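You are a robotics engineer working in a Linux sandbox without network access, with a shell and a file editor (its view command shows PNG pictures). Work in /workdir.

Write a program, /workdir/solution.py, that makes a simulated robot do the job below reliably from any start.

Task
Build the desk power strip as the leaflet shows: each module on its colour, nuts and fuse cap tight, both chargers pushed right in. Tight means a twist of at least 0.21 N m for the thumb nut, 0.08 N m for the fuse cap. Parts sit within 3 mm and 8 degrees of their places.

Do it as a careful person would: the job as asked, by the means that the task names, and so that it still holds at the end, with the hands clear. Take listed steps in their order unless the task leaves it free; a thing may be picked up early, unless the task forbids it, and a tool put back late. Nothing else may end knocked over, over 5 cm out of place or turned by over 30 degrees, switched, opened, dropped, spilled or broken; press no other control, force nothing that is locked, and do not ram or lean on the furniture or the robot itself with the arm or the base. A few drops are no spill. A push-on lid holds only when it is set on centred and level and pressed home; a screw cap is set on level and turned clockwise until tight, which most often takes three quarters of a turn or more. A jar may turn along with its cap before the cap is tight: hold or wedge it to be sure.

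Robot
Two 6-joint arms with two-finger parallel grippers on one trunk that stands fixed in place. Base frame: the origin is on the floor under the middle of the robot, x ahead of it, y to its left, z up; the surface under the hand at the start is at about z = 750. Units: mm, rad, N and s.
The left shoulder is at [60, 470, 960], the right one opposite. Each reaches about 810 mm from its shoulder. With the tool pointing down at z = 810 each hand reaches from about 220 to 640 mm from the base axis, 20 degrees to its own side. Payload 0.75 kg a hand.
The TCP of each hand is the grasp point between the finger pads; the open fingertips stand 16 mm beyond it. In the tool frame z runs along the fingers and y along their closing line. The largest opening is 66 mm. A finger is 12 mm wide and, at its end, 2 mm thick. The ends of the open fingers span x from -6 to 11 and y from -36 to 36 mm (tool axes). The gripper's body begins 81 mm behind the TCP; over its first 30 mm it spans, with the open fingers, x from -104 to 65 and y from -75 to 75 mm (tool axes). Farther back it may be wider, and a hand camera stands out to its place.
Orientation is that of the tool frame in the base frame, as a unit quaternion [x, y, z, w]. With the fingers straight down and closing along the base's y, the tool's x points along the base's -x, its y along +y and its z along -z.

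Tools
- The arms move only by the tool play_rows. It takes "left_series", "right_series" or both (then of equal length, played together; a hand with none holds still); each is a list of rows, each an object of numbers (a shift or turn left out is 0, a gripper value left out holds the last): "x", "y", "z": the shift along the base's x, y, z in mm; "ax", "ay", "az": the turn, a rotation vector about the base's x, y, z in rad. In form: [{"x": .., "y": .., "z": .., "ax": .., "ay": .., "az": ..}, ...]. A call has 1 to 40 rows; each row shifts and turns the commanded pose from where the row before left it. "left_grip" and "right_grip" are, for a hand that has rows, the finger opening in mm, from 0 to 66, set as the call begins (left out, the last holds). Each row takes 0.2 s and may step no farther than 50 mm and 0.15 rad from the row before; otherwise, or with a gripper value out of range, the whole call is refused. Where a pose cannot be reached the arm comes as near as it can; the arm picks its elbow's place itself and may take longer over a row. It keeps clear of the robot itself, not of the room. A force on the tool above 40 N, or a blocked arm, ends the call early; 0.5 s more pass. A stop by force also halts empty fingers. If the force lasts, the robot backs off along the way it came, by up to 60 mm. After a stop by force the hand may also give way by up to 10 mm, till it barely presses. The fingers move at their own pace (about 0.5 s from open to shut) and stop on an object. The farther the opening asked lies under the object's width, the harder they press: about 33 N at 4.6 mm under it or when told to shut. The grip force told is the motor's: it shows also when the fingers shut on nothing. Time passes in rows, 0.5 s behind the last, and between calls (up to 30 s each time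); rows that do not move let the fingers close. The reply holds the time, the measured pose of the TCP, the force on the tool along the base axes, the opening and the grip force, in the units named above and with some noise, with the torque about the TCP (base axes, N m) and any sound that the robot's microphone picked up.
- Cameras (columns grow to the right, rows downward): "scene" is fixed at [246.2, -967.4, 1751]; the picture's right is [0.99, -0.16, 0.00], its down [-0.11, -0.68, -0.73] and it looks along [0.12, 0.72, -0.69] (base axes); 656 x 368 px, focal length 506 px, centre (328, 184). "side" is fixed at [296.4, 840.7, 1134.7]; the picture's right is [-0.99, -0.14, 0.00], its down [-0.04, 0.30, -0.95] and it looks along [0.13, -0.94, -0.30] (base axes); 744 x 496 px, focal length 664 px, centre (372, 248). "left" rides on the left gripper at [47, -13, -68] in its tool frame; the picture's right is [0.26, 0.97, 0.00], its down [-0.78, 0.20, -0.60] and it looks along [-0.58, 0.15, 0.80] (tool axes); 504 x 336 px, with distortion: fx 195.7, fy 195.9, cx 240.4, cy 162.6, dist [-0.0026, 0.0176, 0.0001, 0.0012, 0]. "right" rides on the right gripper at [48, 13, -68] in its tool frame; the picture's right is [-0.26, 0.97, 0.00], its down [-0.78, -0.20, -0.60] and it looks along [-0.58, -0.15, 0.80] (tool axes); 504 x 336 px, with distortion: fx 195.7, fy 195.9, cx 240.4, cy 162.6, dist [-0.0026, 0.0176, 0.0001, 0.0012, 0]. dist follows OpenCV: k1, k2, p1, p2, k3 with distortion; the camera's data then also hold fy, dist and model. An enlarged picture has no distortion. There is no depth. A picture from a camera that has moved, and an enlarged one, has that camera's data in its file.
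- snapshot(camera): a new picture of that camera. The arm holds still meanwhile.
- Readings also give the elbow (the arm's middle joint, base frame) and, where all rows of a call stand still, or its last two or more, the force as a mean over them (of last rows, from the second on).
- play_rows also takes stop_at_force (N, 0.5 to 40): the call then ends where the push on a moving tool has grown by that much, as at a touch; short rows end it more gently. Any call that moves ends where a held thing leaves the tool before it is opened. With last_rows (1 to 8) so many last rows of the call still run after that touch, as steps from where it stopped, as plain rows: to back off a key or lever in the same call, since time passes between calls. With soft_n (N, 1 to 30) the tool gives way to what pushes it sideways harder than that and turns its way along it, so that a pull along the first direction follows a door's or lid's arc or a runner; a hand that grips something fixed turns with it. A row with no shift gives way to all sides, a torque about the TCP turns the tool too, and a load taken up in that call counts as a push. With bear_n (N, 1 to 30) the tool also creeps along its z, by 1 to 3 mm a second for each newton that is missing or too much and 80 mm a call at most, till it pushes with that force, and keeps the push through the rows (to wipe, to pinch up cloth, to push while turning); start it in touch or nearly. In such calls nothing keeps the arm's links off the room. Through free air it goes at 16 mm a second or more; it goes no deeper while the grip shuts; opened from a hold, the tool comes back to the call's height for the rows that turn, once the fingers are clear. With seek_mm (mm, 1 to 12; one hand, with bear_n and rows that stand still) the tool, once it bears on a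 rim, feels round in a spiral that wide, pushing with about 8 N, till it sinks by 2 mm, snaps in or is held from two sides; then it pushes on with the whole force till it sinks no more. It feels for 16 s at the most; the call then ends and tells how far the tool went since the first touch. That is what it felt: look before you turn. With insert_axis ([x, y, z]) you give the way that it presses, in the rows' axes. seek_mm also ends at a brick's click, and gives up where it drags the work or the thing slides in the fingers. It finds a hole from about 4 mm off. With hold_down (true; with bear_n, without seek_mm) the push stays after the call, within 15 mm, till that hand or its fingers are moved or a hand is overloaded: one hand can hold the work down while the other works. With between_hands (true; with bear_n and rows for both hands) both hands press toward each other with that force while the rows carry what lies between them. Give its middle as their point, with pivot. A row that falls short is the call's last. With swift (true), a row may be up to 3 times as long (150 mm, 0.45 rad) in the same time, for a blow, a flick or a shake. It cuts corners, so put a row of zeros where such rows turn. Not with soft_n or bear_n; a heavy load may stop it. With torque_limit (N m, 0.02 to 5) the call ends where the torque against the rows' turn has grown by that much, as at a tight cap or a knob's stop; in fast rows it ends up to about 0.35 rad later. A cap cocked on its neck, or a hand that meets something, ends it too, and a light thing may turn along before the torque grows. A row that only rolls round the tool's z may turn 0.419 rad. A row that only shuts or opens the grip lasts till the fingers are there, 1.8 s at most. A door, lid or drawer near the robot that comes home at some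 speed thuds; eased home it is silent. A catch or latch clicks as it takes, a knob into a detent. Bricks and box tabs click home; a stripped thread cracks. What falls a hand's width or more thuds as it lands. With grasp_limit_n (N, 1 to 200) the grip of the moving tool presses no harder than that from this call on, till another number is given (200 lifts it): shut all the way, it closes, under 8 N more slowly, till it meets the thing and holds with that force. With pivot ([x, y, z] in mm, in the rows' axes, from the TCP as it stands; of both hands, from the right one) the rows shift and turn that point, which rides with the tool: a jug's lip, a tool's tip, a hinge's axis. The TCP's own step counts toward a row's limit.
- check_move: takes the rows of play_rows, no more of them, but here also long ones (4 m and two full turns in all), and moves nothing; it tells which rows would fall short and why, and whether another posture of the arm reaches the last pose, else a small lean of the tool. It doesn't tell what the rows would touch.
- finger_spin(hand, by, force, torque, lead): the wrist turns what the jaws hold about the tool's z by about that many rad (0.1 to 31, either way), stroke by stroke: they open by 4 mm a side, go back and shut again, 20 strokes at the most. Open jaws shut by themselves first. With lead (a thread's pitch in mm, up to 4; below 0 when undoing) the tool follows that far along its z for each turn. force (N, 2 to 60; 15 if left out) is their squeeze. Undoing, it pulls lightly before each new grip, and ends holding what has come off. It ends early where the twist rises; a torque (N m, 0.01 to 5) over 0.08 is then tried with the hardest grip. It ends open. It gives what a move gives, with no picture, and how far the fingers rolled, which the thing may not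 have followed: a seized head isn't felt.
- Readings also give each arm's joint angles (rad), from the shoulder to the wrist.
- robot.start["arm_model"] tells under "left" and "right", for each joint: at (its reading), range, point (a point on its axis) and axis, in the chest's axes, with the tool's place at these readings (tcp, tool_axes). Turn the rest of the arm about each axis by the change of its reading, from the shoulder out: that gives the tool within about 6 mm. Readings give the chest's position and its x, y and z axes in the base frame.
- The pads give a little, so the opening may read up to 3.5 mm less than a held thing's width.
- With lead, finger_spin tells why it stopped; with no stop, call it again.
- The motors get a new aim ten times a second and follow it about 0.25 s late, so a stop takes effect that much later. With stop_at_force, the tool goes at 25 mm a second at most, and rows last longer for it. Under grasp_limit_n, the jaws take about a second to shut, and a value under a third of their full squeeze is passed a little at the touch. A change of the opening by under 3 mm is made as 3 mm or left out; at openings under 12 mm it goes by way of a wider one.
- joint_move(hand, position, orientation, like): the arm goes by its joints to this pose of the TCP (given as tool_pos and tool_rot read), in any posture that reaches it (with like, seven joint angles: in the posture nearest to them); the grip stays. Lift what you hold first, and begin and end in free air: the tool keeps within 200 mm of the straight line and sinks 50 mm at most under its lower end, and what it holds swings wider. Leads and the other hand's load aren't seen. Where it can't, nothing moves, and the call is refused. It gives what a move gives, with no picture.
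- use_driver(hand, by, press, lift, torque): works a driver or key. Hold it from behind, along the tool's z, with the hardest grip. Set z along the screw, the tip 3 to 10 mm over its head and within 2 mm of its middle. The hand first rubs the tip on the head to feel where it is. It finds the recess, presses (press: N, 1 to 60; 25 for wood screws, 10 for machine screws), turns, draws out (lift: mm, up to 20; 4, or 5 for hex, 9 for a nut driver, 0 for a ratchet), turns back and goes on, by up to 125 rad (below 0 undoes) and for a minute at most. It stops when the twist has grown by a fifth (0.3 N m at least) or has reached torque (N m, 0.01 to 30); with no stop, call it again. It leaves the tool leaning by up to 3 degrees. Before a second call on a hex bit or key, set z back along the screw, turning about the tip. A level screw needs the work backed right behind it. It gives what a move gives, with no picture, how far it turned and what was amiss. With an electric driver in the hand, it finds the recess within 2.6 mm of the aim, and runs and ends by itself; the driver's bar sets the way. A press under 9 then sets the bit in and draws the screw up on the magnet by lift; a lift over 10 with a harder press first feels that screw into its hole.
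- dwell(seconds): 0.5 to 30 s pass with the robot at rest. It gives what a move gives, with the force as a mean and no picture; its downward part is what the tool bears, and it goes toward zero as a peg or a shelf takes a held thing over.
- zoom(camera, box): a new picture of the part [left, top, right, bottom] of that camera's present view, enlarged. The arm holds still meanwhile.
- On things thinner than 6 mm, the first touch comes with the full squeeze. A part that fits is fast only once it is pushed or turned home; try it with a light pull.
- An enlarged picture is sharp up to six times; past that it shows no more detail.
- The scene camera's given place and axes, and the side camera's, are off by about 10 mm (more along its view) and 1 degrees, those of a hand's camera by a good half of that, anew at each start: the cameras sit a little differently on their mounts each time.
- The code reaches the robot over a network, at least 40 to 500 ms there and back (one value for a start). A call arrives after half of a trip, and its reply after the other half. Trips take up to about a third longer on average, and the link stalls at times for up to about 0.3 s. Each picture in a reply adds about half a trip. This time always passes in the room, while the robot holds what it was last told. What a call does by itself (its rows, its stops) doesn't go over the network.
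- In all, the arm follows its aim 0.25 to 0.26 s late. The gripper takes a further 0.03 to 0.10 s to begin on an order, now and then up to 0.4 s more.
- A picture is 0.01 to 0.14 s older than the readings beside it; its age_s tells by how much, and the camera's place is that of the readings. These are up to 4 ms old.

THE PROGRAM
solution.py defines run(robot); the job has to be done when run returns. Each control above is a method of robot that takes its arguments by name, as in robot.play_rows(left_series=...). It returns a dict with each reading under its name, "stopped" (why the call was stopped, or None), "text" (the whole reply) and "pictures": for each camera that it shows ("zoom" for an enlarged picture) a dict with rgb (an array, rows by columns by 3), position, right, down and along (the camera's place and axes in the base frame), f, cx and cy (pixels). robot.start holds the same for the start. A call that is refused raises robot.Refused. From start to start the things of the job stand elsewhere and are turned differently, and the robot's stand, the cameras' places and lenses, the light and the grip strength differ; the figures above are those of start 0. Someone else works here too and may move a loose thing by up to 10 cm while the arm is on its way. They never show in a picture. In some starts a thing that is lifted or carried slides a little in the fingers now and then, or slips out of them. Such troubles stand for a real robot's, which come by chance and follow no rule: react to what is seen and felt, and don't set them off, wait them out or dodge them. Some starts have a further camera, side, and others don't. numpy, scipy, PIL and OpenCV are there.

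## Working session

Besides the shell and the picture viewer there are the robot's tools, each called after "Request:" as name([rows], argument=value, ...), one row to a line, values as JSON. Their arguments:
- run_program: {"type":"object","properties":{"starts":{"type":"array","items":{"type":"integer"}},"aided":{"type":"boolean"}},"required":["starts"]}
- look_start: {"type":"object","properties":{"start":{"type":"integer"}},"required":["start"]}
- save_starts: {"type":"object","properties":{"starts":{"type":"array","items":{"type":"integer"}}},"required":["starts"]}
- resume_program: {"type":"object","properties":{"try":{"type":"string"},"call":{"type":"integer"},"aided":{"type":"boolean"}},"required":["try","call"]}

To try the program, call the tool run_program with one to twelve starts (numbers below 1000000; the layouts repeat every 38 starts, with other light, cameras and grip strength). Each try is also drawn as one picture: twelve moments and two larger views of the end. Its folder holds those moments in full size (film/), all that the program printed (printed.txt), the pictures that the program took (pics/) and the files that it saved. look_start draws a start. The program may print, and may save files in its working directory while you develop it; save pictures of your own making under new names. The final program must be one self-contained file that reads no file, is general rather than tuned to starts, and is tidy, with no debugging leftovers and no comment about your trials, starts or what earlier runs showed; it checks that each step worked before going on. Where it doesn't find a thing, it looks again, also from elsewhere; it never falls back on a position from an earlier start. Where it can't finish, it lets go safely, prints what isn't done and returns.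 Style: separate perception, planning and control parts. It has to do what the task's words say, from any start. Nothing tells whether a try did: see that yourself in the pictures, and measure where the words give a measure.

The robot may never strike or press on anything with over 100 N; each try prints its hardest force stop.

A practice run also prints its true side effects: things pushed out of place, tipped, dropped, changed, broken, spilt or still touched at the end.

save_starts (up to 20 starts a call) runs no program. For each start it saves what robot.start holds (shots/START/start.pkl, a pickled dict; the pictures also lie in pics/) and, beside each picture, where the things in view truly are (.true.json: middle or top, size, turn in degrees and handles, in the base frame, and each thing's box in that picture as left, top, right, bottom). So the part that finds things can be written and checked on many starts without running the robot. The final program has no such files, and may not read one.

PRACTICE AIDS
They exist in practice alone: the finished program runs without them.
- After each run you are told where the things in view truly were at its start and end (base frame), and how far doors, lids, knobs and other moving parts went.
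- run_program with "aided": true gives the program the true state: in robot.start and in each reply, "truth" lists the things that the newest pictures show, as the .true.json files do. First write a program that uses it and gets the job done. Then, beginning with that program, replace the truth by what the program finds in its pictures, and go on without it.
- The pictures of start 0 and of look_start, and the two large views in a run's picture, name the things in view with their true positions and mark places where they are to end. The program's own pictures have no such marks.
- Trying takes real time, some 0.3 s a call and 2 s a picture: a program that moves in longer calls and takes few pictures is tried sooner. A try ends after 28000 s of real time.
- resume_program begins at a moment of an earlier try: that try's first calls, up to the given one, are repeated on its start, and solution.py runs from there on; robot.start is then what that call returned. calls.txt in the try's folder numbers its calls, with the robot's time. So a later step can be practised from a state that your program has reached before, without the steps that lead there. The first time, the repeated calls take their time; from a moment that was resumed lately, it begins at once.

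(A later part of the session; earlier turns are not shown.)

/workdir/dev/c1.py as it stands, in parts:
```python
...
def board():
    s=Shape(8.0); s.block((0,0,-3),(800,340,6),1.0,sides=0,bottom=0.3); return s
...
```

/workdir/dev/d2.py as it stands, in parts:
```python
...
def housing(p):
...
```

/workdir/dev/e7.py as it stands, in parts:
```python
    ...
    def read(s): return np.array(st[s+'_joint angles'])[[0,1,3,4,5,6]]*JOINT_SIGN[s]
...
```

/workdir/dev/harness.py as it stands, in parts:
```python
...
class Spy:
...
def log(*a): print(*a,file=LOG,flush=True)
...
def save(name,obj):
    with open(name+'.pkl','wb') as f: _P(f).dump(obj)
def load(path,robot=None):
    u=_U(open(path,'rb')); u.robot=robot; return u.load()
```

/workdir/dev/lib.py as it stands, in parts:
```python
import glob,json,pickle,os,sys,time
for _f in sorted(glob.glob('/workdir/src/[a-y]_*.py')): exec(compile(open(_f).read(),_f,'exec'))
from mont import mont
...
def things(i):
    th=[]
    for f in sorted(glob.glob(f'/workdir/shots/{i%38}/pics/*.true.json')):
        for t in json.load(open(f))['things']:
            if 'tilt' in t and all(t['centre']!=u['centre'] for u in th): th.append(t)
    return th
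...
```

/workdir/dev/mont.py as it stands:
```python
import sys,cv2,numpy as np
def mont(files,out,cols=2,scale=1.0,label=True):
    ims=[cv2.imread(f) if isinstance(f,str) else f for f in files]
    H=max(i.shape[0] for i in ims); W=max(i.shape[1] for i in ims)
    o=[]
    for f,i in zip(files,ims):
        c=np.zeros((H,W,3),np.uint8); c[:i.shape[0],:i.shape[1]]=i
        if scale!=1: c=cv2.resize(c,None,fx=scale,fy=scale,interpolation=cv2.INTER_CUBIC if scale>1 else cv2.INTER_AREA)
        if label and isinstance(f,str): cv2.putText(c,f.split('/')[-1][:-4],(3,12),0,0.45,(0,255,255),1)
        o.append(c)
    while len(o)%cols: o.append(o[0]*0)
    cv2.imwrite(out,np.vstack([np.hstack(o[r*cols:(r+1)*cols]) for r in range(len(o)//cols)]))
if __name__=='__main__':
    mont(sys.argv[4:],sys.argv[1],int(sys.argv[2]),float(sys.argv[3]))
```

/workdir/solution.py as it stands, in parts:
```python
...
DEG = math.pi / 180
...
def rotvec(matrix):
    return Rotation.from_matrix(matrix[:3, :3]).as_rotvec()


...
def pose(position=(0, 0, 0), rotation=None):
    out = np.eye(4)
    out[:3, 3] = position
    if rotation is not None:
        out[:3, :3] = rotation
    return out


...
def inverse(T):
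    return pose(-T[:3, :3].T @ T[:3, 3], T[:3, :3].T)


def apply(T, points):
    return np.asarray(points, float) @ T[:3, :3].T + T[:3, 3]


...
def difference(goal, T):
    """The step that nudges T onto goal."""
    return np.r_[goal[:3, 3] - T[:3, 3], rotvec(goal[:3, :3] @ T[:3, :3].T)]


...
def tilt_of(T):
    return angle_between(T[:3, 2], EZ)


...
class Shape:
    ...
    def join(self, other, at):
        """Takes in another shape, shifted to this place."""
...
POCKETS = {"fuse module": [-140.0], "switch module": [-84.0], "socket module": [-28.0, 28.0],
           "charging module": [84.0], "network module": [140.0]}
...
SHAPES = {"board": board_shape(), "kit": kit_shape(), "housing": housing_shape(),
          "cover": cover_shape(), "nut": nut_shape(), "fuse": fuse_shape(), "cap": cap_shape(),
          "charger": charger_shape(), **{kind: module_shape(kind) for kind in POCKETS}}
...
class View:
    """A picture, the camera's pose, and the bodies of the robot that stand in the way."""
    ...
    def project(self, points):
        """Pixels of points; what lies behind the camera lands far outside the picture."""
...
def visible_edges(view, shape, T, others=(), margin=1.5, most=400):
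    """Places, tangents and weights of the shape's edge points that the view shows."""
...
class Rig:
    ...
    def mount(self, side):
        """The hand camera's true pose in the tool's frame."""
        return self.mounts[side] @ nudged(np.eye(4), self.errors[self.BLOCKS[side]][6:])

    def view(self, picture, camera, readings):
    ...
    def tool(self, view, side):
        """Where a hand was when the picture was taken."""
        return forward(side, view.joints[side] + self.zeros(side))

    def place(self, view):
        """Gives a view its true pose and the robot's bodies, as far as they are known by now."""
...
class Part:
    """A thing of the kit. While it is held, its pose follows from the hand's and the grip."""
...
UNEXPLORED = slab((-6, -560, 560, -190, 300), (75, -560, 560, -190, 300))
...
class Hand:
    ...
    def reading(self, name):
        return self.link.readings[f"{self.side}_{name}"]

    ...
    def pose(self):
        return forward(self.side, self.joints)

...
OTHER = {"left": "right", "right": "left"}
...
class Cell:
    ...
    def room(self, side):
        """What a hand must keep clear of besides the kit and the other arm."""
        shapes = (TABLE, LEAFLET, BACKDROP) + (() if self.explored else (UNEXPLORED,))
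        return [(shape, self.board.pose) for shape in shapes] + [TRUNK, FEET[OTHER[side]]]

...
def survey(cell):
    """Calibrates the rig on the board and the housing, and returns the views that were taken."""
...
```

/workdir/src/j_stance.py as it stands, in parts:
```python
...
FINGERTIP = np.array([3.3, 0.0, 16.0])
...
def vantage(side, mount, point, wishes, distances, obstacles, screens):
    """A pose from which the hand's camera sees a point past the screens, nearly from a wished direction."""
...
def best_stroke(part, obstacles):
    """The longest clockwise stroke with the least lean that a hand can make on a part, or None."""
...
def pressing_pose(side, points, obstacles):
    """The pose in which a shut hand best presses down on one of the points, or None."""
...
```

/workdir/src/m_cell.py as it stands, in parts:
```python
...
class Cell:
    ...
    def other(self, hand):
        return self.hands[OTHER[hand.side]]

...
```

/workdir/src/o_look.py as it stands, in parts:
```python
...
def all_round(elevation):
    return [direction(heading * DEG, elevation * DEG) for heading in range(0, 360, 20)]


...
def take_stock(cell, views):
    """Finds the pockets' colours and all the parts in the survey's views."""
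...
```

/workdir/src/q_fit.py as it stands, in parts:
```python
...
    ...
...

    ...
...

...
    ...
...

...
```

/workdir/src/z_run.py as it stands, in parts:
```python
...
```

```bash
                    loose + screens, (0, 0, 55 - at[2, 3]))
    return near.pose @ inverse(at) if near.support > SEEN else fit.pose


def sight_fitted(cell, view, part, play=1.0):
    """A fitted part's shift off its seat as the view shows it, or None if the part isn't seen there."""
    frame = sight_strip(cell, view, part.seat[0], but=part)
    cell.move_housing(frame)
    others = [(cell.strip(part), frame)] + cell.things(cell.housing, *cell.fitted())
    fit = fit_pose(part.shape, frame @ pose(part.seat), [view], (0.6, 0.6, play, 0.004, 0.004, 0.01), 1 + play, others)
    return apply(inverse(frame), fit.pose[:3, 3]) - part.seat if credit(part.kind, fit, [view], others) > SEEN else None
E
python3 - <<'E'
def sub(f,a,b,n=1):
    s=open(f).read(); assert a in s,(f,a); open(f,'w').write(s.replace(a,b,n))
sub('/workdir/src/o_look.py','''    level = turn_onto(fit.pose[:3, 1], fit.pose[:3, :3] @ unit(cross(fit.pose[2, :3], cross(EY, fit.pose[2, :3]))))
    part.pose = fit.pose if part.kind not in ROUND else fit.pose @ turn(EZ * (rotvec(level) @ fit.pose[:3, 2]))
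''','''    part.pose = fit.pose
''')
sub('/workdir/src/o_look.py','''    fit = track(part.shape, part.pose, [view], sigma, 14, sweep, others, apply(grasp.tool, PAD))
''','''    fit = track(part.shape, part.pose, [view], sigma, 14, sweep, others, apply(grasp.tool, PAD))
''')
sub('/workdir/src/g_find.py','''def resting(kind''','''def top_at(point, bodies, board):
    """The height of what is uppermost under a point."""
    ground = ground_at(board, point)
    plumb = np.array([(point[0], point[1], ground + z) for z in range(0, 100, 2)])
    hidden = np.zeros(len(plumb), bool)
    for shape, T in bodies:
        hidden |= shape.hides(apply(inverse(T), plumb), apply(inverse(T), plumb[-1] + 100 * EZ), 0.0)
    return ground + 2.0 * hidden.sum()


def resting(kind''')
E
cat > src/p_handle.py <<'E'


# ======================================================================================
# Handling: picking a part up, laying it down, and passing it to the other hand.
# ======================================================================================

def pick(cell, hand, part, step):
    """Picks a part up, unless it turns out to lie so differently that a new plan is needed."""
    grasp, part.pose = step.grasp, step.pose
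    hand.set_opening(grasp.width + step.spare)
    cell.travel(hand, shifted(part.pose @ grasp.tool, HOVER * EZ))
    for height in (20, 8):
        sight_loose(cell, hand, part, grasp)
        moved = difference(part.pose @ grasp.tool, step.pose @ grasp.tool)
        if norm(moved[:3]) > 6 or norm(moved[3:]) > 0.15:
            hand.rise(max(2.0, height * -1.0 + 25))
            return
        hand.glide(shifted(part.pose @ grasp.tool, height * EZ), 10)
    stopped = hand.glide(part.pose @ grasp.tool, 6)
    if stopped or difference(hand.pose, part.pose @ grasp.tool)[2] > 4 or not hand.shut_on(grasp.width):
        part.sure = False
        raise Trouble(f"the fingers missed the {part.kind}")
    hand.take_load(part, grasp.width)
    hand.glide(shifted(hand.pose, 14 * EZ), 7, touching=True)
    hand.rise(HOVER - 14)
    sight_load(cell, hand)


def let_go(hand, spare):
    """Opens the jaws round the load and lifts them off it."""
    part = hand.give_up_load()
    hand.set_opening(hand.width + spare, 3)
    hand.glide(shifted(hand.pose, 14 * EZ), 7)
    hand.rise(HOVER - 14)
    return part


def lay(cell, hand, step):
    """Lays the load on the board."""
    cell.travel(hand, shifted(step.pose, 30 * EZ) @ inverse(hand.grip))
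    sight_load(cell, hand)
    for height in (14, 5, -1.5):
        hand.glide(shifted(step.pose, height * EZ) @ inverse(hand.grip), 6, touching=height < 0)
    part = let_go(hand, step.spare)
    part.pose = pose(np.r_[part.pose[:2, 3], step.pose[2, 3]], step.pose[:3, :3])


def hand_over(cell, giver, step):
    """Passes the load to the other hand, which closes in on it by its own camera."""
    taker, part, grasp = cell.other(giver), giver.load, step.grasp
    taker.set_opening(grasp.width + step.spare)
    cell.travel(giver, step.pose @ inverse(giver.grip))
    sight_load(cell, giver)
    seen = giver.pose @ giver.grip
    cell.travel(taker, seen @ grasp.tool @ pose(-HOVER * EZ))
    for back in (22, 9, 0):
        view = cell.picture(taker.side, around(apply(seen, part.shape.centre), part.shape.radius + 15))
        fit = track(part.shape, seen, [view], (2, 2, 2, 0.03, 0.03, 0.03), 9, 0.0, axes=view.pose[:3, :3])
        if fit.support < SEEN:
            raise Trouble(f"the {taker.side} hand does not see the {part.kind} in the other")
        seen = fit.pose
        taker.glide(seen @ grasp.tool @ pose(-back * EZ), 6)
    giver.stand(1)
    if not taker.shut_on(grasp.width):
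        raise Trouble(f"the {taker.side} hand missed the {part.kind}")
    giver.give_up_load().pose = seen
    taker.take_load(part, grasp.width)
    giver.set_opening(giver.width + step.spare, 3)
    giver.glide(giver.pose @ pose(-HOVER * EZ), 10)
    cell.park(giver)
    sight_load(cell, taker)


def set_down(cell, hand):
    """Puts down a load however it sits in the fingers."""
    part = hand.load
    things = cell.things(cell.board, part)
    if part.kind == "cover":
        goals = [cell.board.pose @ pose(ON_BOARD["cover"]) @ spin @ inverse(hand.grip) for spin in symmetries("cover")]
    else:
        goals = [ahead_of(hand.side, spot) @ pose(12 * EZ, leaned(0, lean, 0))
                 for lean in (0, 25) for spot in free_spots(cell.board.pose, things)]
    hovers = [shifted(goal, HOVER * EZ) for goal in goals]
    cell.travel(hand, next((T for T in hovers if strain(hand.side, T) < np.inf), hovers[0]))
    hand.stand(16, bear_n=2)
    hand.forget_aim()
    let_go(hand, 12).sure = False


def come_free(cell):
    """After trouble: an empty hand opens, and both draw back from whatever they are near."""
    for hand in sorted(cell.hands.values(), key=lambda hand: hand.load is not None):
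        other = cell.other(hand)
        hand.stand(2)
        if not hand.load and hand.opening > 2 and hand.reading("grip_force") > 5:
            hand.set_opening(hand.opening + 9, 3)
        if clearance(hand.bodies(), other.bodies()) < 15:
            hand.glide(drawn_in(hand.side, hand.pose @ pose(-HOVER * EZ), 2.0), 10)
        if hand.pose[2, 3] < BOARD_Z + 115:
            hand.rise(min(60.0, BOARD_Z + 120 - hand.pose[2, 3]))
E
python3 - <<'E'
def sub(f,a,b,n=1):
    s=open(f).read(); assert a in s,(f,a); open(f,'w').write(s.replace(a,b,n))
sub('/workdir/src/p_handle.py',"""            hand.rise(max(2.0, height * -1.0 + 25))
            return
""","""            hand.rise(25 - height)
            return
""")
sub('/workdir/src/i_plan.py','''def laying_places(kind, board, things):
    """Poses in which a part can be laid on free spots of the board, those in its middle first."""
''','''def free_spots(board, things):
    """Free spots on the board's near side, those in its middle first."""
''')
sub('/workdir/src/i_plan.py','''            spots.append(spot)
''','''            spots.append(spot)
    return spots


def laying_places(kind, board, things):
    """Poses in which a part can be laid on the board."""
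''')
sub('/workdir/src/i_plan.py',"for spot in spots for rotation in rotations]","for spot in free_spots(board, things) for rotation in rotations]")
E
cat > src/q_fit.py <<'E'


# ======================================================================================
# Fitting: putting a part into its seat, and screwing it tight.
# ======================================================================================

class Insertion:
    """Takes a hand's load down into its seat. For a close fit the other hand watches from the side."""

    def __init__(self, cell, hand, step):
        self.cell, self.hand, self.part, self.spare = cell, hand, hand.load, step.spare
        self.fitting = FITTINGS[self.part.kind]
        self.frame = cell.housing.pose
        self.x = min(cell.free_seats(self.part.kind), key=lambda x: norm(apply(self.frame, x * EX) - step.pose[:3, 3]))
        hand.grip = hand.grip @ inverse(step.pose) @ self.goal(self.fitting.left)
        self.long = self.part.kind == "cover"
        self.near = inverse(hand.grip)[0, 3] if self.long else self.x
        self.far = -math.copysign(STUD_X, self.near) if self.long else self.x
        self.witness = None

    def goal(self, height):
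        return self.frame @ pose((self.x, 0, height))

    def place(self):
        """How far the part is off its seat's axis, and its height."""
        T = inverse(self.goal(0)) @ self.hand.pose @ self.hand.grip
        ends = np.outer((-STUD_X, STUD_X) if self.long else (0,), EX)
        return np.linalg.norm((apply(T, ends) - ends)[:, :2], axis=1).max(), T[2, 3]

    def go(self, height, pace=6.0):
        touching = height < self.fitting.entry
        if self.hand.glide(self.goal(height) @ inverse(self.hand.grip), pace, touching=touching) and not touching:
            raise Trouble(f"the {self.part.kind} met something over its seat")

    def mouth(self, x):
        return apply(self.frame, (x, 0, self.fitting.entry + 4))

    def post_witness(self):
        cell, hand, other = self.cell, self.hand, self.cell.other(self.hand)
        down = arm_bodies(hand.side, joints_for(hand.side, self.goal(self.fitting.entry) @ inverse(hand.grip)), OPEN)
        wishes = [unit(self.frame[:3, 0] * np.sign(self.far) + 0.7 * EZ)] if self.long else all_round(28)
        screens = [body for body in cell.things(self.part) + down[:3]]
        if post(cell, other, self.mouth(self.far) + 4 * EZ, wishes, CLOSE, screens, down):
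            self.witness = other

    def look(self):
        """Fits the strip and the load to new pictures, so that the one is known against the other."""
        cell, hand, mate = self.cell, self.hand, self.fitting.mate
        above = max(0.0, self.place()[1] - self.fitting.entry) / 2 * EZ
        beside = self.witness and cell.picture(self.witness.side, around(self.mouth(self.far) + above, 48))
        own = cell.picture(hand.side, around(self.mouth(self.near) + above, 110 if self.long else 58))
        self.frame = sight_strip(cell, own, self.near, None if self.long else mate)
        cell.move_housing(self.frame)
        if beside:
            beside.move(self.frame @ inverse(sight_strip(cell, beside, self.far, mate, axes=beside.pose[:3, :3])))
        sight_load(cell, hand, [own, beside] if beside else [own])

    def line_up(self):
        """Comes down step by step till the part stands just over its seat."""
        for height in (16, 9, 5):
            self.look()
            self.go(self.fitting.entry + height)
        for _ in range(3):
            self.go(self.fitting.entry + 2.5)
            if self.place()[0] < (0.7 if self.fitting.mate else 1.3):
                break
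            self.go(self.fitting.entry + 6)

    def entered(self):
        off, height = self.place()
        return off < 4.5 and height < self.fitting.entry - 3.5

    def feel_in(self, force):
        reply = self.hand.stand(4, bear_n=force, seek_mm=3.5, insert_axis=[0, 0, -1])
        self.hand.forget_aim()
        return reply["text"]

    def enter(self):
        """Lowers the part into its seat, feeling for the way if need be. Tells whether it is down."""
        fitting = self.fitting
        for depth in (2, 7):
            self.go(fitting.entry - depth, 3.0)
        if self.part.kind == "charger":
            return "snap" in self.feel_in(10)
        if not self.entered() and not self.long:
            self.feel_in(5)
        if not self.entered():
            return False
        self.go(fitting.left - (0 if self.long else 2.5), 4.0)
        self.look()
        return self.place()[1] < fitting.left + 3.5

    def run(self):
        cell, hand, part, fitting = self.cell, self.hand, self.part, self.fitting
        cell.travel(hand, self.goal(fitting.left + HOVER) @ inverse(hand.grip))
        if fitting.mate:
            self.post_witness()
        for _ in range(3):
            self.line_up()
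            if self.enter():
                break
            hand.rise(fitting.entry + 22 - self.place()[1])
        else:
            raise Trouble(f"the {part.kind} does not go into its seat")
        let_go(hand, self.spare)
        part.seat = np.array([self.x, 0, fitting.left if part.kind in THREADS else fitting.rest])
        cell.move_housing(cell.housing.pose)
        views = [cell.picture(hand.side, around(self.mouth(self.near), 110 if self.long else 55))]
        off = sight_fitted(cell, views[0], part)
        if off is None or abs(off[2]) > 3:
            part.seat, part.sure = None, False
            raise Trouble(f"the {part.kind} does not sit right")


# A thread's pitch, the twist that the task asks for, and the twist to aim at, in N m.
Thread = collections.namedtuple("Thread", "pitch tight aim")
THREADS = {"nut": Thread(1.25, 0.21, 0.34), "cap": Thread(1.5, 0.08, 0.2)}


class Screwing:
    """Turns a part that sits on its thread till it is tight, while the other hand holds the strip down."""

    def __init__(self, cell, part):
        self.cell, self.part, self.thread = cell, part, THREADS[part.kind]
        self.stroke = best_stroke(part, cell.room() + cell.things(part))
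        if self.stroke is None:
            raise Trouble(f"no hand can turn the {part.kind}")
        self.hand, self.grasp = cell.hands[self.stroke.side], self.stroke.grasp
        self.axis = part.pose

    def tool(self, spin):
        return self.axis @ turn(EZ * spin) @ self.grasp.tool

    def spin(self):
        """How far round the hand stands."""
        middle = (self.stroke.first + self.stroke.last) / 2
        return middle + wrap(yaw_of(inverse(self.axis) @ self.hand.pose @ inverse(self.grasp.tool)) - middle)

    def sweep(self, end, pitch=0.0, **options):
        """Turns the hand about the part's axis to this spin, sinking with the thread."""
        start = self.spin()
        spins = np.linspace(start, end, math.ceil(abs(end - start) / 0.1) + 2)[1:]
        way = [joints_for(self.hand.side, shifted(self.tool(spin), EZ * (spin - start) * pitch / math.tau)) for spin in spins]
        stopped = self.hand.follow(way, touching=pitch > 0, **options)
        self.sink((start - self.spin()) * pitch / math.tau)
        return stopped

    def sink(self, by):
        by = min(by, self.part.seat[2] - FITTINGS[self.part.kind].rest)
        self.part.seat = self.part.seat - by * EZ
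        self.axis = shifted(self.axis, -by * EZ)

    def hold_down(self):
        cell, holder = self.cell, self.cell.other(self.hand)
        swept = [body for spin in np.linspace(self.stroke.first, self.stroke.last, 9) for lift in (0, HOVER)
                 for body in arm_bodies(self.hand.side, joints_for(self.hand.side, shifted(self.tool(spin), lift * EZ)), OPEN)]
        bars = [x for x in (-112, -56, 0, 56, 112) if abs(x - self.part.seat[0]) > 240]
        points = [apply(cell.housing.pose, (x, 0, HOUSING_TOP + COVER_THICKNESS)) for x in bars]
        goal = pressing_pose(holder.side, points, cell.room() + cell.things() + swept)
        if goal is None:
            cell.park(holder)
            return
        cell.park(self.hand)
        holder.set_opening(0)
        cell.travel(holder, shifted(goal, 30 * EZ))
        for height in (12, 3):
            holder.glide(shifted(goal, height * EZ), 8)
        holder.stand(6, bear_n=9, hold_down=True, insert_axis=[0, 0, -1])
        holder.forget_aim()

    def look(self):
        """Finds the part's axis and height anew."""
        cell, part = self.cell, self.part
        view = cell.picture(self.hand.side, around(apply(self.axis, part.shape.centre), 55))
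        off = sight_fitted(cell, view, part, 3.0)
        if off is None:
            part.seat, part.sure = None, False
            raise Trouble(f"the {part.kind} is not on its thread")
        self.axis = cell.housing.pose @ pose(part.seat + off)
        part.seat = part.seat + off[2] * EZ

    def twist(self):
        tool_z = self.hand.pose[:3, 2]
        return float(self.hand.reading("wrist_torque") @ tool_z / tool_z[2])

    def cinch(self):
        """Turns on in small steps till the twist is at its aim. Tells whether the part is tight."""
        hand, twists = self.hand, []
        small = difference(self.tool(self.spin() - 0.025), self.tool(self.spin()))
        while len(twists) < 16 and max(twists, default=0) < self.thread.aim:
            hand.play_rows([as_row(small), as_row(np.zeros(6)), as_row(np.zeros(6))])
            twists.append(self.twist())
            hand.aim = joints_for(hand.side, nudged(forward(hand.side, hand.aim), small))
        hand.follow([hand.joints], touching=True)
        return max(twists) >= self.thread.aim or np.median(twists[-5:]) > 1.2 * self.thread.tight

    def run(self):
        cell, hand, part, stroke = self.cell, self.hand, self.part, self.stroke
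        self.hold_down()
        hand.set_opening(self.grasp.width + STROKE_SPARE)
        cell.travel(hand, drawn_in(hand.side, shifted(self.tool(stroke.first), HOVER * EZ), 2.0))
        self.look()
        hand.glide(shifted(self.tool(stroke.first), 12 * EZ), 10)
        turned, unseen, tight = 0.0, 0.0, False
        while not tight:
            if turned > 14 * math.tau:
                raise Trouble(f"the {part.kind} does not come tight")
            hand.glide(self.tool(stroke.first), 6)
            if not hand.shut_on(self.grasp.width):
                raise Trouble(f"the fingers missed the {part.kind}")
            tight = bool(self.sweep(stroke.last, self.thread.pitch, torque_limit=0.1)) and self.cinch()
            done = max(stroke.first - self.spin(), 1.0)
            turned, unseen = turned + done, unseen + done
            hand.set_opening(self.grasp.width + STROKE_SPARE)
            if not tight:
                self.sweep(stroke.first)
            if not tight and unseen > 15:
                self.look()
                unseen = 0.0
        hand.rise()
        self.look()
        cell.other(hand).rise()
        if part.seat[2] > FITTINGS[part.kind].rest + 2.8:
            raise Trouble(f"the {part.kind} is stuck short of its seat")
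        part.seat[2], part.tight = FITTINGS[part.kind].rest, True
E
cat > src/z_run.py <<'E'


# ======================================================================================
# The job.
# ======================================================================================

LEAFLET_STEPS = (tuple(POCKETS), ("cover",), ("nut",), ("fuse",), ("cap",), ("charger",))
MOST_TROUBLES = 14


def is_done(part):
    return part.seat is not None and (part.tight or part.kind not in THREADS)


def plan_for(cell, part, spare):
    hand = cell.holder(part)
    things = cell.things(cell.board, part)
    seats = [cell.housing.pose @ pose((x, 0, FITTINGS[part.kind].left)) for x in cell.free_seats(part.kind)]
    held = hand and (hand.side, Grasp(inverse(hand.grip), hand.width))
    return Route(part, held, seats, laying_places(part.kind, cell.board.pose, things),
                 things + [cell.board.body] + cell.room(), spare).plan()


def next_move(cell, parts):
    """The first of the parts for which there is a way to a seat, and the first step of that way."""
    for spare, part in itertools.product((13.0, 6.0), parts):
        if not cell.holder(part):
            locate(cell, part)
        steps = plan_for(cell, part, spare)
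        if steps:
            return part, steps[0]
    parts[0].sure = False
    raise Trouble(f"the hands find no way to take the {parts[0].kind} to its seat")


def advance(cell, parts):
    """Does the next thing that it takes to fit these parts."""
    if not cell.housing.sure and not any(hand.load for hand in cell.hands.values()):
        relocate_long(cell, cell.housing)
    for part in parts:
        if cell.holder(part) and not (part.sure and cell.housing.sure):
            return set_down(cell, cell.holder(part))
        if part.seat is not None:
            return Screwing(cell, part).run()
    part, step = next_move(cell, [part for part in parts if cell.holder(part)] or parts)
    hand = cell.hands[step.side]
    if step.action == "pass":
        return hand_over(cell, cell.other(hand), step)
    cell.park(cell.other(hand))
    if step.action == "pick":
        return pick(cell, hand, part, step)
    if step.action == "lay":
        return lay(cell, hand, step)
    return Insertion(cell, hand, step).run()


def recover(cell):
    for _ in range(3):
        try:
            return come_free(cell)
        except Trouble as trouble:
            print(f"While coming free: {trouble}.")


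def build(cell):
    """Works through the leaflet's steps, trying again after trouble."""
    for kinds in LEAFLET_STEPS:
        troubles = 0
        for moves in itertools.count():
            parts = [part for part in cell.parts if part.kind in kinds and not is_done(part)]
            if not parts:
                break
            if troubles > MOST_TROUBLES or moves > 40 + 10 * len(kinds):
                raise Trouble(f"the {parts[0].kind} could not be fitted")
            try:
                advance(cell, parts)
            except Trouble as trouble:
                print(f"Trying again: {trouble}.")
                troubles += 1
                cell.parts.remove(parts[0])
                cell.parts.append(parts[0])
                recover(cell)


def wind_up(cell):
    """Puts down whatever is still held and takes the hands out of the way."""
    recover(cell)
    for hand in sorted(cell.hands.values(), key=lambda hand: hand.load is not None):
        try:
            if hand.load:
                set_down(cell, hand)
            cell.park(hand)
        except Trouble as trouble:
            print(f"While winding up: {trouble}.")


def run(robot):
    cell = Cell(robot)
    try:
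        take_stock(cell, survey(cell))
        build(cell)
    except Trouble as trouble:
        print(f"Giving up: {trouble}.")
    wind_up(cell)
    left = [part.kind for part in cell.parts if not is_done(part)] if cell.parts else KIT
    print(f"Not done: {', '.join(left)}." if left else "The power strip is built.")
E
python3 - <<'E'
def sub(f,a,b,n=1):
    s=open(f).read(); assert a in s,(f,a); open(f,'w').write(s.replace(a,b,n))
sub('/workdir/src/h_world.py',"self.pose, self.sure, self.seat = T, False, None","self.pose, self.sure, self.seat, self.tight = T, False, None, False")
sub('/workdir/src/n_survey.py',"    return views","    cell.housing.sure = True\n    return views")
E
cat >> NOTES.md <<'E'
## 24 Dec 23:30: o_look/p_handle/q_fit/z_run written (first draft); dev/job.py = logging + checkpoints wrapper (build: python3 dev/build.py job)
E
```

```text
(no output)
```

```bash
cd /workdir; cat > dev/job.py <<'E'


# ---- logging and checkpoints round the real job
D57=np.array((1,1,1,57.3,57.3,57.3)); G=globals(); SPY=[None]
def N(): return SPY[0].n if SPY[0] else 0
def name_of(shape): return next((k for k,v in SHAPES.items() if v is shape),'strip')
def shot(view,shape,T,others,tag):
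    im=(255*(view.rgb[...,::-1]/255.)**0.6).astype(np.uint8).copy()
    for p in view.project(visible_edges(view,shape,T,others)[0]):
        if abs(p).max()<5000: cv2.circle(im,tuple(np.round(p*4).astype(int)),2,(255,0,255),-1,cv2.LINE_AA,2)
    os.makedirs('o',exist_ok=True); cv2.imwrite(f'o/{view.n:04d}_{tag}.jpg',im)
def wrap_fn(owner,name,after=None,before=None):
    f=G[name] if owner is None else getattr(owner,name)
    def g(*a,**k):
        if before: before(*a,**k)
        r=f(*a,**k)
        if after: after(r,*a,**k)
        return r
    if owner is None: G[name]=g
    else: setattr(owner,name,g)
View.n=0
def _pic(v,*a,**k): v.n=N()
wrap_fn(Cell,'picture',_pic)
def _track(f,shape,T,views,sigma,spread,sweep,others=(),centre=None,axes=None):
    c=pose(shape.centre if centre is None else centre); who=sys._getframe(2).f_code.co_name
    log(N(),' ',who,name_of(shape),'+'.join(v.camera[0] for v in views),'d',(difference(f.pose@c,T@c)*D57).round(1),'sup %.2f'%f.support,f.count)
    for v in views[:2]: shot(v,shape,f.pose,others,name_of(shape).replace(' ','')+('' if v is views[0] else '2'))
wrap_fn(None,'track',_track)
def _fit(f,shape,T,views,sigma,reach,others=(),centre=None,*a,**k):
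    who=sys._getframe(2).f_code.co_name
    if who in('sight_strip','sight_fitted'):
        c=pose(shape.centre if centre is None else centre)
        log(N(),' ',who,name_of(shape),views[0].camera[0],'d',(difference(f.pose@c,T@c)*D57).round(1)[:3],'sup %.2f'%f.support,f.count); shot(views[0],shape,f.pose,others,'m'+name_of(shape).replace(' ',''))
wrap_fn(None,'fit_pose',_fit)
def _ident(s,kind,point,views,board,others,usual):
    if sys._getframe(2).f_code.co_name=='inspect' and s.pose is not None:
        log(N(),'  inspect',kind,usual,'score %.2f'%s.score,apply(inverse(board),apply(s.pose,SHAPES[kind].centre)).round(0),'tilt %.0f'%(tilt_of(s.pose)/DEG))
        for v in views: shot(v,SHAPES[kind],s.pose,others,'i%d'%usual)
wrap_fn(None,'identify',_ident)
wrap_fn(None,'find_parts',lambda r,kinds,views,board,o:log(N(),'  found',len(r),'of',len(kinds),[(s.kind,round(float(s.score),2),apply(inverse(board),apply(s.pose,SHAPES[s.kind].centre)).astype(int).tolist(),int(tilt_of(s.pose)/DEG)) for s in r]))
wrap_fn(None,'hollowness',lambda r,*a:r is not None and log(N(),'  hollow %.2f'%r))
wrap_fn(None,'pocket_places',lambda r,*a:log('pockets',r==POCKETS))
def _plan(r,cell,part,spare):
    log(N(),'PLAN',part.kind,spare,apply(inverse(cell.board.pose),part.middle).astype(int),r and ' '.join('%s:%s%.0f/w%.0f'%(s.action,s.side[0],180-tilt_of(s.pose@s.grasp.tool)/DEG,s.grasp.width) for s in r))
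wrap_fn(None,'plan_for',_plan)
def _rows(r,hand,rows,**k):
    if r['stopped'] or 'heard' in r['text']: log(N(),'  STOP',hand.side,(r['stopped'] or '')[:110],[l for l in r['text'].split('\n') if 'heard' in l])
wrap_fn(Hand,'play_rows',_rows)
wrap_fn(Hand,'shut_on',lambda r,h,w:(not r or sys._getframe(2).f_code.co_name!='run') and log(N(),'  shut',h.side,w,h.opening,h.reading('grip_force')))
def _go(r,s,height,*a):
    T=inverse(s.goal(0))@s.hand.pose@s.hand.grip
    log(N(),'  go %.1f'%height,'at',T[:3,3].round(1),(rotvec(T)*57.3).round(1),'off %.1f'%s.place()[0],'Fz',s.hand.reading('ft_force')[2])
wrap_fn(Insertion,'go',_go)
wrap_fn(Insertion,'feel_in',lambda r,s,f:_go(r,s,-1))
wrap_fn(Insertion,'look',lambda r,s:_go(r,s,0))
wrap_fn(Insertion,'post_witness',lambda r,s:log(N(),'  witness',s.witness and (apply(s.witness.pose,s.cell.rig.mount(s.witness.side)[:3,3])-s.mouth(s.far)).round(0)))
wrap_fn(Screwing,'run',before=lambda s:log(N(),'SCREW',s.part.kind,s.stroke.side,'lean %.0f'%(180-tilt_of(s.grasp.tool)/DEG),'%.1f rad'%(s.stroke.first-s.stroke.last)))
wrap_fn(Screwing,'hold_down',lambda r,s:log(N(),'  hold',apply(inverse(s.cell.housing.pose),apply(s.cell.other(s.hand).pose,FINGERTIP)).round(1),'lean %.0f'%(180-tilt_of(s.cell.other(s.hand).pose)/DEG),s.cell.other(s.hand).reading('ft_force')))
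wrap_fn(Screwing,'sweep',lambda r,s,end,pitch=0,**k:pitch and log(N(),'  turned %.2f'%(s.stroke.first-s.spin()),'z %.1f'%s.part.seat[2],'tool off',(difference(s.hand.pose,s.tool(s.spin()))*D57).round(1),'open',s.hand.opening,'twist %.2f'%Screwing_twist(s)))
Screwing_twist=Screwing.twist; TW=[]
wrap_fn(Screwing,'twist',lambda r,s:TW.append(round(r,2)))
wrap_fn(Screwing,'cinch',lambda r,s:(log(N(),'  cinch',r,TW),TW.clear()))
for _n in ('set_down','inspect','search','relocate_long','hand_over','lay'): wrap_fn(None,_n,before=lambda *a,_n=_n:log(N(),_n.upper(),getattr(a[1],'kind','')))
_print=print
def print(*a,**k):
    if 'file' not in k: log(N(),'PRINT',*a)
    _print(*a,**k)
def _checkpoint(cell,parts):
    cell.first_views=[]
    for v in cell.frames.values(): v.rgb=None
    save('c%d'%N(),(cell,N()))
wrap_fn(None,'advance',before=_checkpoint)
_run=run
def run(robot):
    spy=SPY[0]=Spy(robot); t0=time.process_time()
    if RESUME:
        cell,spy.n=load(RESUME,spy); cell.link.robot=spy
        class Made:
            def __new__(c,r): return cell
        G['Cell']=Made; G['survey']=lambda c:None; G['take_stock']=lambda c,v:None
    G['LEAFLET_STEPS']=LEAFLET_STEPS[:UPTO]; G['MOST_TROUBLES']=TROUBLES
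    _run(spy)
    _print('calls',spy.n,'cpu %.0f'%(time.process_time()-t0))
E
cat > dev/build.py <<'E'
# build.py                -> the real solution
# build.py job [resume=runs/x/c12.pkl] [upto=n] [troubles=n]  -> with logging and checkpoints
import glob,sys
src=''.join(open(f).read() for f in sorted(glob.glob('/workdir/src/[a-z]_*.py')))
opt=dict(a.split('=') for a in sys.argv[1:] if '=' in a); names=[a for a in sys.argv[1:] if '=' not in a]
if names:
    src+=open('/workdir/dev/harness.py').read()
    src+='\nRESUME=%r; UPTO=%s; TROUBLES=%s\n'%('resume' in opt and '/workdir/'+opt['resume'],opt.get('upto',9),opt.get('troubles','MOST_TROUBLES'))
    src+=''.join(open('/workdir/dev/%s.py'%n).read() for n in names)
open('/workdir/solution.py','w').write(src)
compile(src,'solution.py','exec')
E
sed -i "s#src/\[a-y\]_#src/[a-z]_#" dev/lib.py
python3 dev/build.py job troubles=3; python3 -m pyflakes solution.py 2>&1 | head -20
cat > dev/t22.py <<'E'
exec(open('/workdir/dev/lib.py').read())
for i in map(int,sys.argv[1:]):
    cell,views,_=load(glob.glob(f'/workdir/runs/0[12][68]_start{i}/survey.pkl')[0])
    for v in views: cell.rig.place(v)
    cell.housing.seat=cell.board.seat=None
    t=time.time(); take_stock(cell,views); print(i,time.time()-t,cell.pockets==POCKETS,[(p.kind,p.pose is None) for p in cell.parts if not p.sure])
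    t=time.time(); part,step=next_move(cell,[p for p in cell.parts if p.kind in POCKETS and p.sure]); print(part.kind,step.action,step.side,time.time()-t)
    H=cell.housing.pose
    for x in (-195,195):
        nut=Part('nut',H@pose((x,0,54.7))); t=time.time(); s=best_stroke(nut,cell.room()+cell.things()); print(s.side,180-tilt_of(s.grasp.tool)/DEG,s.first,s.last,time.time()-t)
        o=OTHER[s.side]; t=time.time(); T=pressing_pose(o,[apply(H,(b,0,46)) for b in (-112,-56,0,56,112) if abs(b-x)>240],cell.room()+cell.things()); print(' press',None if T is None else (apply(inverse(H),apply(T,FINGERTIP)),180-tilt_of(T)/DEG),time.time()-t)
        t=time.time(); p=apply(H,(x,0,70)); T=vantage(o,cell.rig.mount(o),p,all_round(28),CLOSE,cell.room()+cell.things()+[(UNEXPLORED,cell.board.pose)],cell.things()); print(' wit',None if T is None else apply(T,cell.rig.mount(o)[:3,3])-p,time.time()-t)
E
export OMP_NUM_THREADS=1; python3 dev/t22.py 12 27
```

```text
python3.13: No module named pyflakes
12 16.220950603485107 True [('network module', False), ('fuse', False), ('cap', False), ('charger', False)]
fuse module pick left 0.04638504981994629
left 0.0 -2.399827721492203 -7.810348402674625 0.04126143455505371
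 press (array([112.,   0.,  46.]), 0.0) 0.002156496047973633
 wit [-155.07 -138.97   97.68] 0.0036079883575439453
right 0.0 -1.1780972450961724 -6.5886179262785936 0.043456077575683594
 press (array([-112.,    0.,   46.]), 0.0) 0.0021011829376220703
 wit [-124.44   96.55   87.14] 0.0038971900939941406
27 14.715090036392212 True [('cap', False), ('charger', False)]
fuse module pick left 0.04390525817871094
left 9.999999999999972 -4.494222823885399 -6.239552075879728 0.026021480560302734
 press (array([112.,   0.,  46.]), 0.0) 0.0020902156829833984
 wit [-140.03  -45.94  103.35] 0.013294458389282227
right 0.0 -1.5271630954950384 -6.93768377667746 0.041217803955078125
 press (array([-112.,    0.,   46.]), 30.0) 0.0020296573638916016
 wit [-137.19  235.54  125.3 ] 0.0033698081970214844
```

Request:
run_program(starts=[12,0,5])

```text
start 12: the program ran to its end; ended at 1613 s after 763 calls; force stops 0; side effects: none; picture: runs/029_start12/film.png
truly, at the start (base frame, mm): strip housing middle [444.0, 45.0, 788.0], turned -91.0 degrees; fuse module middle [436.0, 319.0, 780.0], turned -45.0 degrees; switch module middle [256.0, -2.0, 774.0], turned -40.0 degrees; socket module middle [493.0, 408.0, 773.0], turned 141.0 degrees; socket module middle [248.0, 130.0, 773.0], turned 123.0 degrees; charging module middle [526.0, 305.0, 773.0], turned 43.0 degrees; network module middle [419.0, 448.0, 772.0], turned -20.0 degrees; cover frame middle [538.0, 39.0, 762.0], turned -91.0 degrees; fuse middle [412.0, -228.0, 772.0], turned -91.0 degrees; thumb nut middle [263.0, 203.0, 764.0], turned 120.0 degrees; phone charger middle [497.0, -230.0, 785.0], turned -91.0 degrees; thumb nut middle [384.0, -24.0, 764.0], turned -91.0 degrees; phone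 charger middle [495.0, -305.0, 785.0], turned -91.0 degrees; fuse cap middle [409.0, -320.0, 769.0], turned 129.0 degrees; green parts board middle [408.0, 42.0, 761.0], turned -91.0 degrees
truly, at the end (base frame, mm): strip housing middle [446.0, 45.0, 788.0], turned -92.0 degrees; fuse module middle [450.0, 182.0, 794.0], turned -92.0 degrees; switch module middle [448.0, 126.0, 788.0], turned -92.0 degrees; socket module middle [445.0, 13.0, 787.0], turned 88.0 degrees; socket module middle [447.0, 69.0, 787.0], turned 88.0 degrees; charging module middle [444.0, -42.0, 787.0], turned -92.0 degrees; network module middle [442.0, -98.0, 787.0], turned -92.0 degrees; cover frame middle [447.0, 42.0, 796.0], turned -92.0 degrees; fuse middle [294.0, 50.0, 772.0], turned 42.0 degrees; thumb nut middle [451.0, 237.0, 810.0], turned 99.0 degrees; phone charger middle [499.0, -230.0, 785.0], turned -91.0 degrees; thumb nut middle [440.0, -153.0, 810.0], turned -96.0 degrees; phone charger middle [497.0, -305.0, 785.0], turned -91.0 degrees; fuse cap middle [414.0, -316.0, 769.0], turned 59.0 degrees; cloth middle [521.0, -685.0, 752.0], its own corners [[391.0, -490.0, 751.0], [440.0, -504.0, 751.0], [745.0, -710.0, 751.0], [731.0, -628.0, 751.0]], 54% lying open
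truly, parts that move: spray trigger turns from 0 (shut) to 19 (open) degrees: -0 at the start, -0 to -0 on the way, -0 at the end
Trying again: the fuse module has left the left hand.
Trying again: the socket module has left the left hand.
Trying again: the hands find no way to take the cover to its seat.
Trying again: the hands find no way to take the cover to its seat.
Trying again: the hands find no way to take the cover to its seat.
Trying again: the fuse is not in the fingers as it was.
Trying again: the fuse is not in the fingers as it was.
Trying again: no free way for the left hand.
Trying again: no free way for the left hand.
Giving up: the fuse could not be fitted.
Not done: cap, charger, charger, fuse.
calls 763 cpu 74

start 0: the program ran to its end; ended at 1590 s after 653 calls; force stops 0; side effects: none; picture: runs/029_start0/film.png
truly, at the start (base frame, mm): strip housing middle [494.0, -28.0, 788.0], turned -91.0 degrees; fuse module middle [417.0, 320.0, 780.0], turned -107.0 degrees; switch module middle [331.0, -112.0, 774.0], turned 119.0 degrees; socket module middle [604.0, 346.0, 773.0], turned -97.0 degrees; socket module middle [321.0, 108.0, 773.0], turned 169.0 degrees; charging module middle [539.0, 236.0, 773.0], turned -177.0 degrees; network module middle [526.0, 338.0, 773.0], turned -114.0 degrees; cover frame middle [589.0, -33.0, 762.0], turned -91.0 degrees; fuse middle [465.0, -301.0, 772.0], turned -91.0 degrees; thumb nut middle [366.0, 208.0, 764.0], turned 77.0 degrees; phone charger middle [550.0, -302.0, 785.0], turned -91.0 degrees; thumb nut middle [394.0, -150.0, 764.0], turned 79.0 degrees; phone charger middle [549.0, -377.0, 785.0], turned -91.0 degrees; fuse cap middle [440.0, -409.0, 769.0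], turned -70.0 degrees; green parts board middle [459.0, -31.0, 761.0], turned -91.0 degrees
truly, at the end (base frame, mm): strip housing middle [498.0, -23.0, 788.0], turned -90.0 degrees; fuse module middle [498.0, 113.0, 794.0], turned -90.0 degrees; switch module middle [498.0, 57.0, 788.0], turned 90.0 degrees; socket module middle [498.0, 1.0, 787.0], turned -90.0 degrees; socket module middle [498.0, -55.0, 787.0], turned 90.0 degrees; charging module middle [498.0, -111.0, 787.0], turned 90.0 degrees; network module middle [498.0, -167.0, 787.0], turned -90.0 degrees; cover frame middle [499.0, -28.0, 796.0], turned -90.0 degrees; fuse middle [469.0, -301.0, 772.0], turned -91.0 degrees; thumb nut middle [498.0, 168.0, 810.0], turned 43.0 degrees; phone charger middle [554.0, -302.0, 785.0], turned -91.0 degrees; thumb nut middle [497.0, -222.0, 810.0], turned 8.0 degrees; phone charger middle [553.0, -377.0, 785.0], turned -91.0 degrees; fuse cap middle [442.0, -409.0, 769.0], turned -163.0 degrees; cloth middle [571.0, -736.0, 752.0], its own corners [[440.0, -540.0, 751.0], [490.0, -554.0, 751.0], [794.0, -761.0, 751.0], [781.0, -678.0, 751.0]], 54% lying open
truly, parts that move: spray trigger turns from 0 (shut) to 19 (open) degrees: -0 at the start, -0 to -0 on the way, -0 at the end; spray nozzle turns from 0 (shut) to 90 (open) degrees: 0 at the start, 0 to 0 on the way, 0 at the end
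Trying again: the hands find no way to take the cover to its seat.
Trying again: the hands find no way to take the fuse to its seat.
Trying again: the hands find no way to take the fuse to its seat.
Trying again: the hands find no way to take the fuse to its seat.
Trying again: the fuse is not to be found.
Giving up: the fuse could not be fitted.
Not done: cap, charger, charger, fuse.
calls 653 cpu 62

start 5: the program ran to its end; ended at 634 s after 376 calls; force stops 0; side effects: none; picture: runs/029_start5/film.png
truly, at the start (base frame, mm): strip housing middle [392.0, -76.0, 788.0], turned -90.0 degrees; fuse module middle [394.0, 197.0, 780.0], turned -169.0 degrees; switch module middle [256.0, -160.0, 774.0], turned -39.0 degrees; socket module middle [486.0, 295.0, 773.0], turned -123.0 degrees; socket module middle [328.0, -7.0, 773.0], turned 6.0 degrees; charging module middle [534.0, 227.0, 772.0], turned 82.0 degrees; network module middle [391.0, 279.0, 773.0], turned 88.0 degrees; cover frame middle [487.0, -80.0, 762.0], turned -90.0 degrees; fuse middle [366.0, -349.0, 772.0], turned -90.0 degrees; thumb nut middle [258.0, 102.0, 764.0], turned 151.0 degrees; phone charger middle [451.0, -350.0, 785.0], turned -90.0 degrees; thumb nut middle [252.0, -267.0, 764.0], turned -98.0 degrees; phone charger middle [523.0, -447.0, 769.0], turned -14.0 degrees; fuse cap middle [413.0, -473.0, 768.0], turned 141.0 degrees; green parts board middle [357.0, -79.0, 761.0], turned -90.0 degrees; leaflet middle [692.0, -53.0, 883.0], turned -99.0 degrees
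truly, at the end (base frame, mm): strip housing middle [393.0, -76.0, 788.0], turned -90.0 degrees; fuse module middle [394.0, 61.0, 794.0], turned 90.0 degrees; switch module middle [394.0, 5.0, 788.0], turned -90.0 degrees; socket module middle [393.0, -51.0, 787.0], turned 90.0 degrees; socket module middle [393.0, -107.0, 787.0], turned -90.0 degrees; charging module middle [582.0, 201.0, 767.0], turned 39.0 degrees; network module middle [392.0, -220.0, 787.0], turned -90.0 degrees; cover frame middle [488.0, -80.0, 762.0], turned -90.0 degrees; fuse middle [366.0, -349.0, 772.0], turned -90.0 degrees; thumb nut middle [258.0, 102.0, 764.0], turned 151.0 degrees; phone charger middle [451.0, -350.0, 785.0], turned -90.0 degrees; thumb nut middle [252.0, -267.0, 764.0], turned -98.0 degrees; phone charger middle [523.0, -447.0, 769.0], turned -15.0 degrees; fuse cap middle [413.0, -473.0, 768.0], turned 141.0 degrees; paper ball middle [480.0, 711.0, 766.0], turned -90.0 degrees; spray head middle [716.0, -386.0, 884.0], turned -71.0 degrees
truly, parts that move: spray trigger turns from 0 (shut) to 19 (open) degrees: -0 at the start, -0 to -0 on the way, -0 at the end
Trying again: the charging module is not where it was.
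Trying again: the fingers missed the network module.
Trying again: the hands find no way to take the charging module to its seat.
Trying again: the hands find no way to take the charging module to its seat.
Giving up: the charging module could not be fitted.
Not done: cover, nut, nut, fuse, cap, charger, charger, charging module.
calls 376 cpu 41
```

```bash
cd /workdir; cut -c1-170 runs/029_start12/dev.txt | sed -n 1,62p; echo ...; grep -n "PLAN cover" runs/029_start12/dev.txt | head -1
```

```text
pockets True
41   find_long cover l+r+r+l+r d [ 0.  -0.1  1.  -0.1 -0.  -0.1] sup 0.79 1969
41   found 11 of 11 [('charger', 0.85, [345, 94, 30], 1), ('socket module', 0.84, [-367, 75, 17], 0), ('socket module', 0.82, [-83, -163, 16], 0), ('fuse module', 0.82, [
41 PLAN fuse module 13.0 [-277   20   23] pick:l0/w38 seat:l0/w38
44   sight_loose fuse module l d [-0.3 -0.5  0.7  0.2  0.3  0. ] sup 0.87 298
46   sight_loose fuse module l d [-0.   0.1 -0.1  0.   0.  -0. ] sup 0.85 298
49   shut left 38 36.9 32.8
52   sight_load fuse module l d [-0.7  0.3 -5.2  0.1  0.3 -0. ] sup 0.84 244
52 PLAN fuse module 13.0 [-276   20   61] seat:l0/w38
53 PRINT Trying again: the fuse module has left the left hand.
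55 PLAN switch module 13.0 [  48 -150   18] pick:l0/w38 seat:l0/w38
58   sight_loose switch module l d [ 0.6 -0.  -0.2 -0.1  0.2  0.1] sup 0.87 326
60   sight_loose switch module l d [-0.1  0.   0.   0.1  0.  -0. ] sup 0.88 324
63   shut left 38 36.9 33.1
66   sight_load switch module l d [-0.1  0.5 -0.   0.2 -0.3  0.4] sup 0.86 275
66 PLAN switch module 13.0 [  48 -150   60] seat:l1/w38
68   sight_strip strip l d [ 0.3  0.3 -0.8 -0.2 -0.1  0.1] sup 0.84 148
68   sight_load switch module l d [-0.  -0.   0.1 -0.  -0.1  0. ] sup 0.84 270
68   go 0.0 at [ 0.4 -1.2 60.5] [-0.1  0.3  0.4] off 1.3 Fz -0.5
69   go 50.0 at [-0.4 -0.9 50. ] [-0.2  0.2 -0.4] off 1.0 Fz 2.7
70   sight_strip strip l d [-0.3  0.2 -1.  -0.1 -0.1 -0. ] sup 0.90 154
70   sight_load switch module l d [-0.   0.   0.  -0.1 -0.   0. ] sup 0.83 275
70   go 0.0 at [ 0.3 -1.1 50.2] [-0.1  0.  -0.4] off 1.2 Fz 2.7
71   go 43.0 at [ 0.5  0.8 45. ] [ 0.1 -0.2 -0.2] off 0.9 Fz 3.3
72   sight_strip strip l d [ 0.   0.3 -0.3 -0.4 -0.   0.1] sup 0.89 152
72   sight_load switch module l d [ 0.  -0.   0.  -0.   0.1 -0. ] sup 0.82 275
72   go 0.0 at [ 1.5 -0.1 43.9] [ 0.2  0.  -0.3] off 1.5 Fz 3.3
73   go 39.0 at [ 0.2 -0.1 38.6] [ 0.   0.  -0.2] off 0.2 Fz 3.7
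74   go 36.5 at [-0.4 -0.6 34.5] [-0.1  0.2  0.4] off 0.7 Fz 2.9
75   go 32.0 at [-0.5  0.1 31.4] [ 0.1 -0.   0.4] off 0.5 Fz 4.1
76   go 27.0 at [-0.6  0.2 27.2] [0.  0.  0.3] off 0.6 Fz 2.1
77   go 11.7 at [-0.3  0.6 14.7] [ 0.1 -0.   0.3] off 0.7 Fz 7.5
78   sight_strip strip l d [ 0.2  0.3  0.  -0.3  0.  -0.1] sup 0.82 276
78   sight_load switch module l d [ 0.1 -0.1 -0.2  0.3 -0.1  0. ] sup 0.81 228
78   go 0.0 at [ 0.1  0.1 14.4] [0.3 0.2 0.4] off 0.1 Fz 7.5
82   sight_strip strip l d [-0.2  0.3 -0.6 -0.4 -0.   0. ] sup 0.85 251
82   sight_fitted switch module l d [-0.  -0.3  0.8] sup 0.85 308
82 PLAN socket module 13.0 [-367   75   17] pick:l0/w38 seat:l0/w38
85   sight_loose socket module l d [-0.9  0.1  1.6 -0.3 -0.2 -0.1] sup 0.88 318
87   sight_loose socket module l d [-0.2  0.1  0.  -0.1 -0.2 -0. ] sup 0.87 318
90   shut left 38 37.2 32.3
92 PRINT Trying again: the socket module has left the left hand.
95 PLAN socket module 13.0 [ -83 -163   17] pick:l0/w38 seat:l0/w38
98   sight_loose socket module l d [-0.1  0.3  1.2 -0.2 -0.2 -0.2] sup 0.85 319
100   sight_loose socket module l d [-0.2  0.  -0.2 -0.2 -0.1 -0.1] sup 0.84 318
103   shut left 38 37.2 33.0
106   sight_load socket module l d [-0.5  0.3  0.1 -0.3 -0.4 -0. ] sup 0.83 268
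106 PLAN socket module 13.0 [ -85 -165   60] seat:l0/w38
108   sight_strip strip l d [ 0.5 -0.3 -0.5 -0.   0.1  0. ] sup 0.80 120
108   sight_load socket module l d [-0.  -0.1 -0.   0.2  0.2  0. ] sup 0.80 260
108   go 0.0 at [ 0.4 -2.2 60.4] [-0.1  0.5 -0.2] off 2.2 Fz -0.9
109   go 50.0 at [ 0.6 -0.7 51.5] [-0.1  0.3 -0.1] off 0.9 Fz 4.3
110   sight_strip strip l d [ 0.1  0.  -0.5 -0.   0.1  0. ] sup 0.76 122
110   sight_load socket module l d [-0.   0.   0.1 -0.   0.1 -0.1] sup 0.77 266
110   go 0.0 at [ 1.3 -1.  51.1] [-0.1  0.2 -0.3] off 1.6 Fz 4.3
111   go 43.0 at [-0.7  0.5 40.6] [-0.2  0.3 -0.2] off 0.9 Fz 3.7
112   sight_strip strip l d [-0.2 -0.   0.1 -0.2  0.1 -0. ] sup 0.77 123
112   sight_load socket module l d [ 0.  -0.1 -0.2  0.  -0.4  0. ] sup 0.78 268
112   go 0.0 at [-0.1  0.1 39.1] [ 0.3  0.5 -0.1] off 0.2 Fz 3.7
113   go 39.0 at [-1.5 -1.  33.8] [-0.4  0.   0. ] off 1.8 Fz -0.7
114   go 36.5 at [-2.  -0.5 33.8] [-0.3  0.1  0.1] off 2.1 Fz -5.8
115   go 40.0 at [-1.1  0.6 35.9] [-0.   0.1  0.1] off 1.2 Fz -5.8
...
210:298 PLAN cover 13.0 [  0 130   6] pick:l20/w19 seat:l20/w19
```

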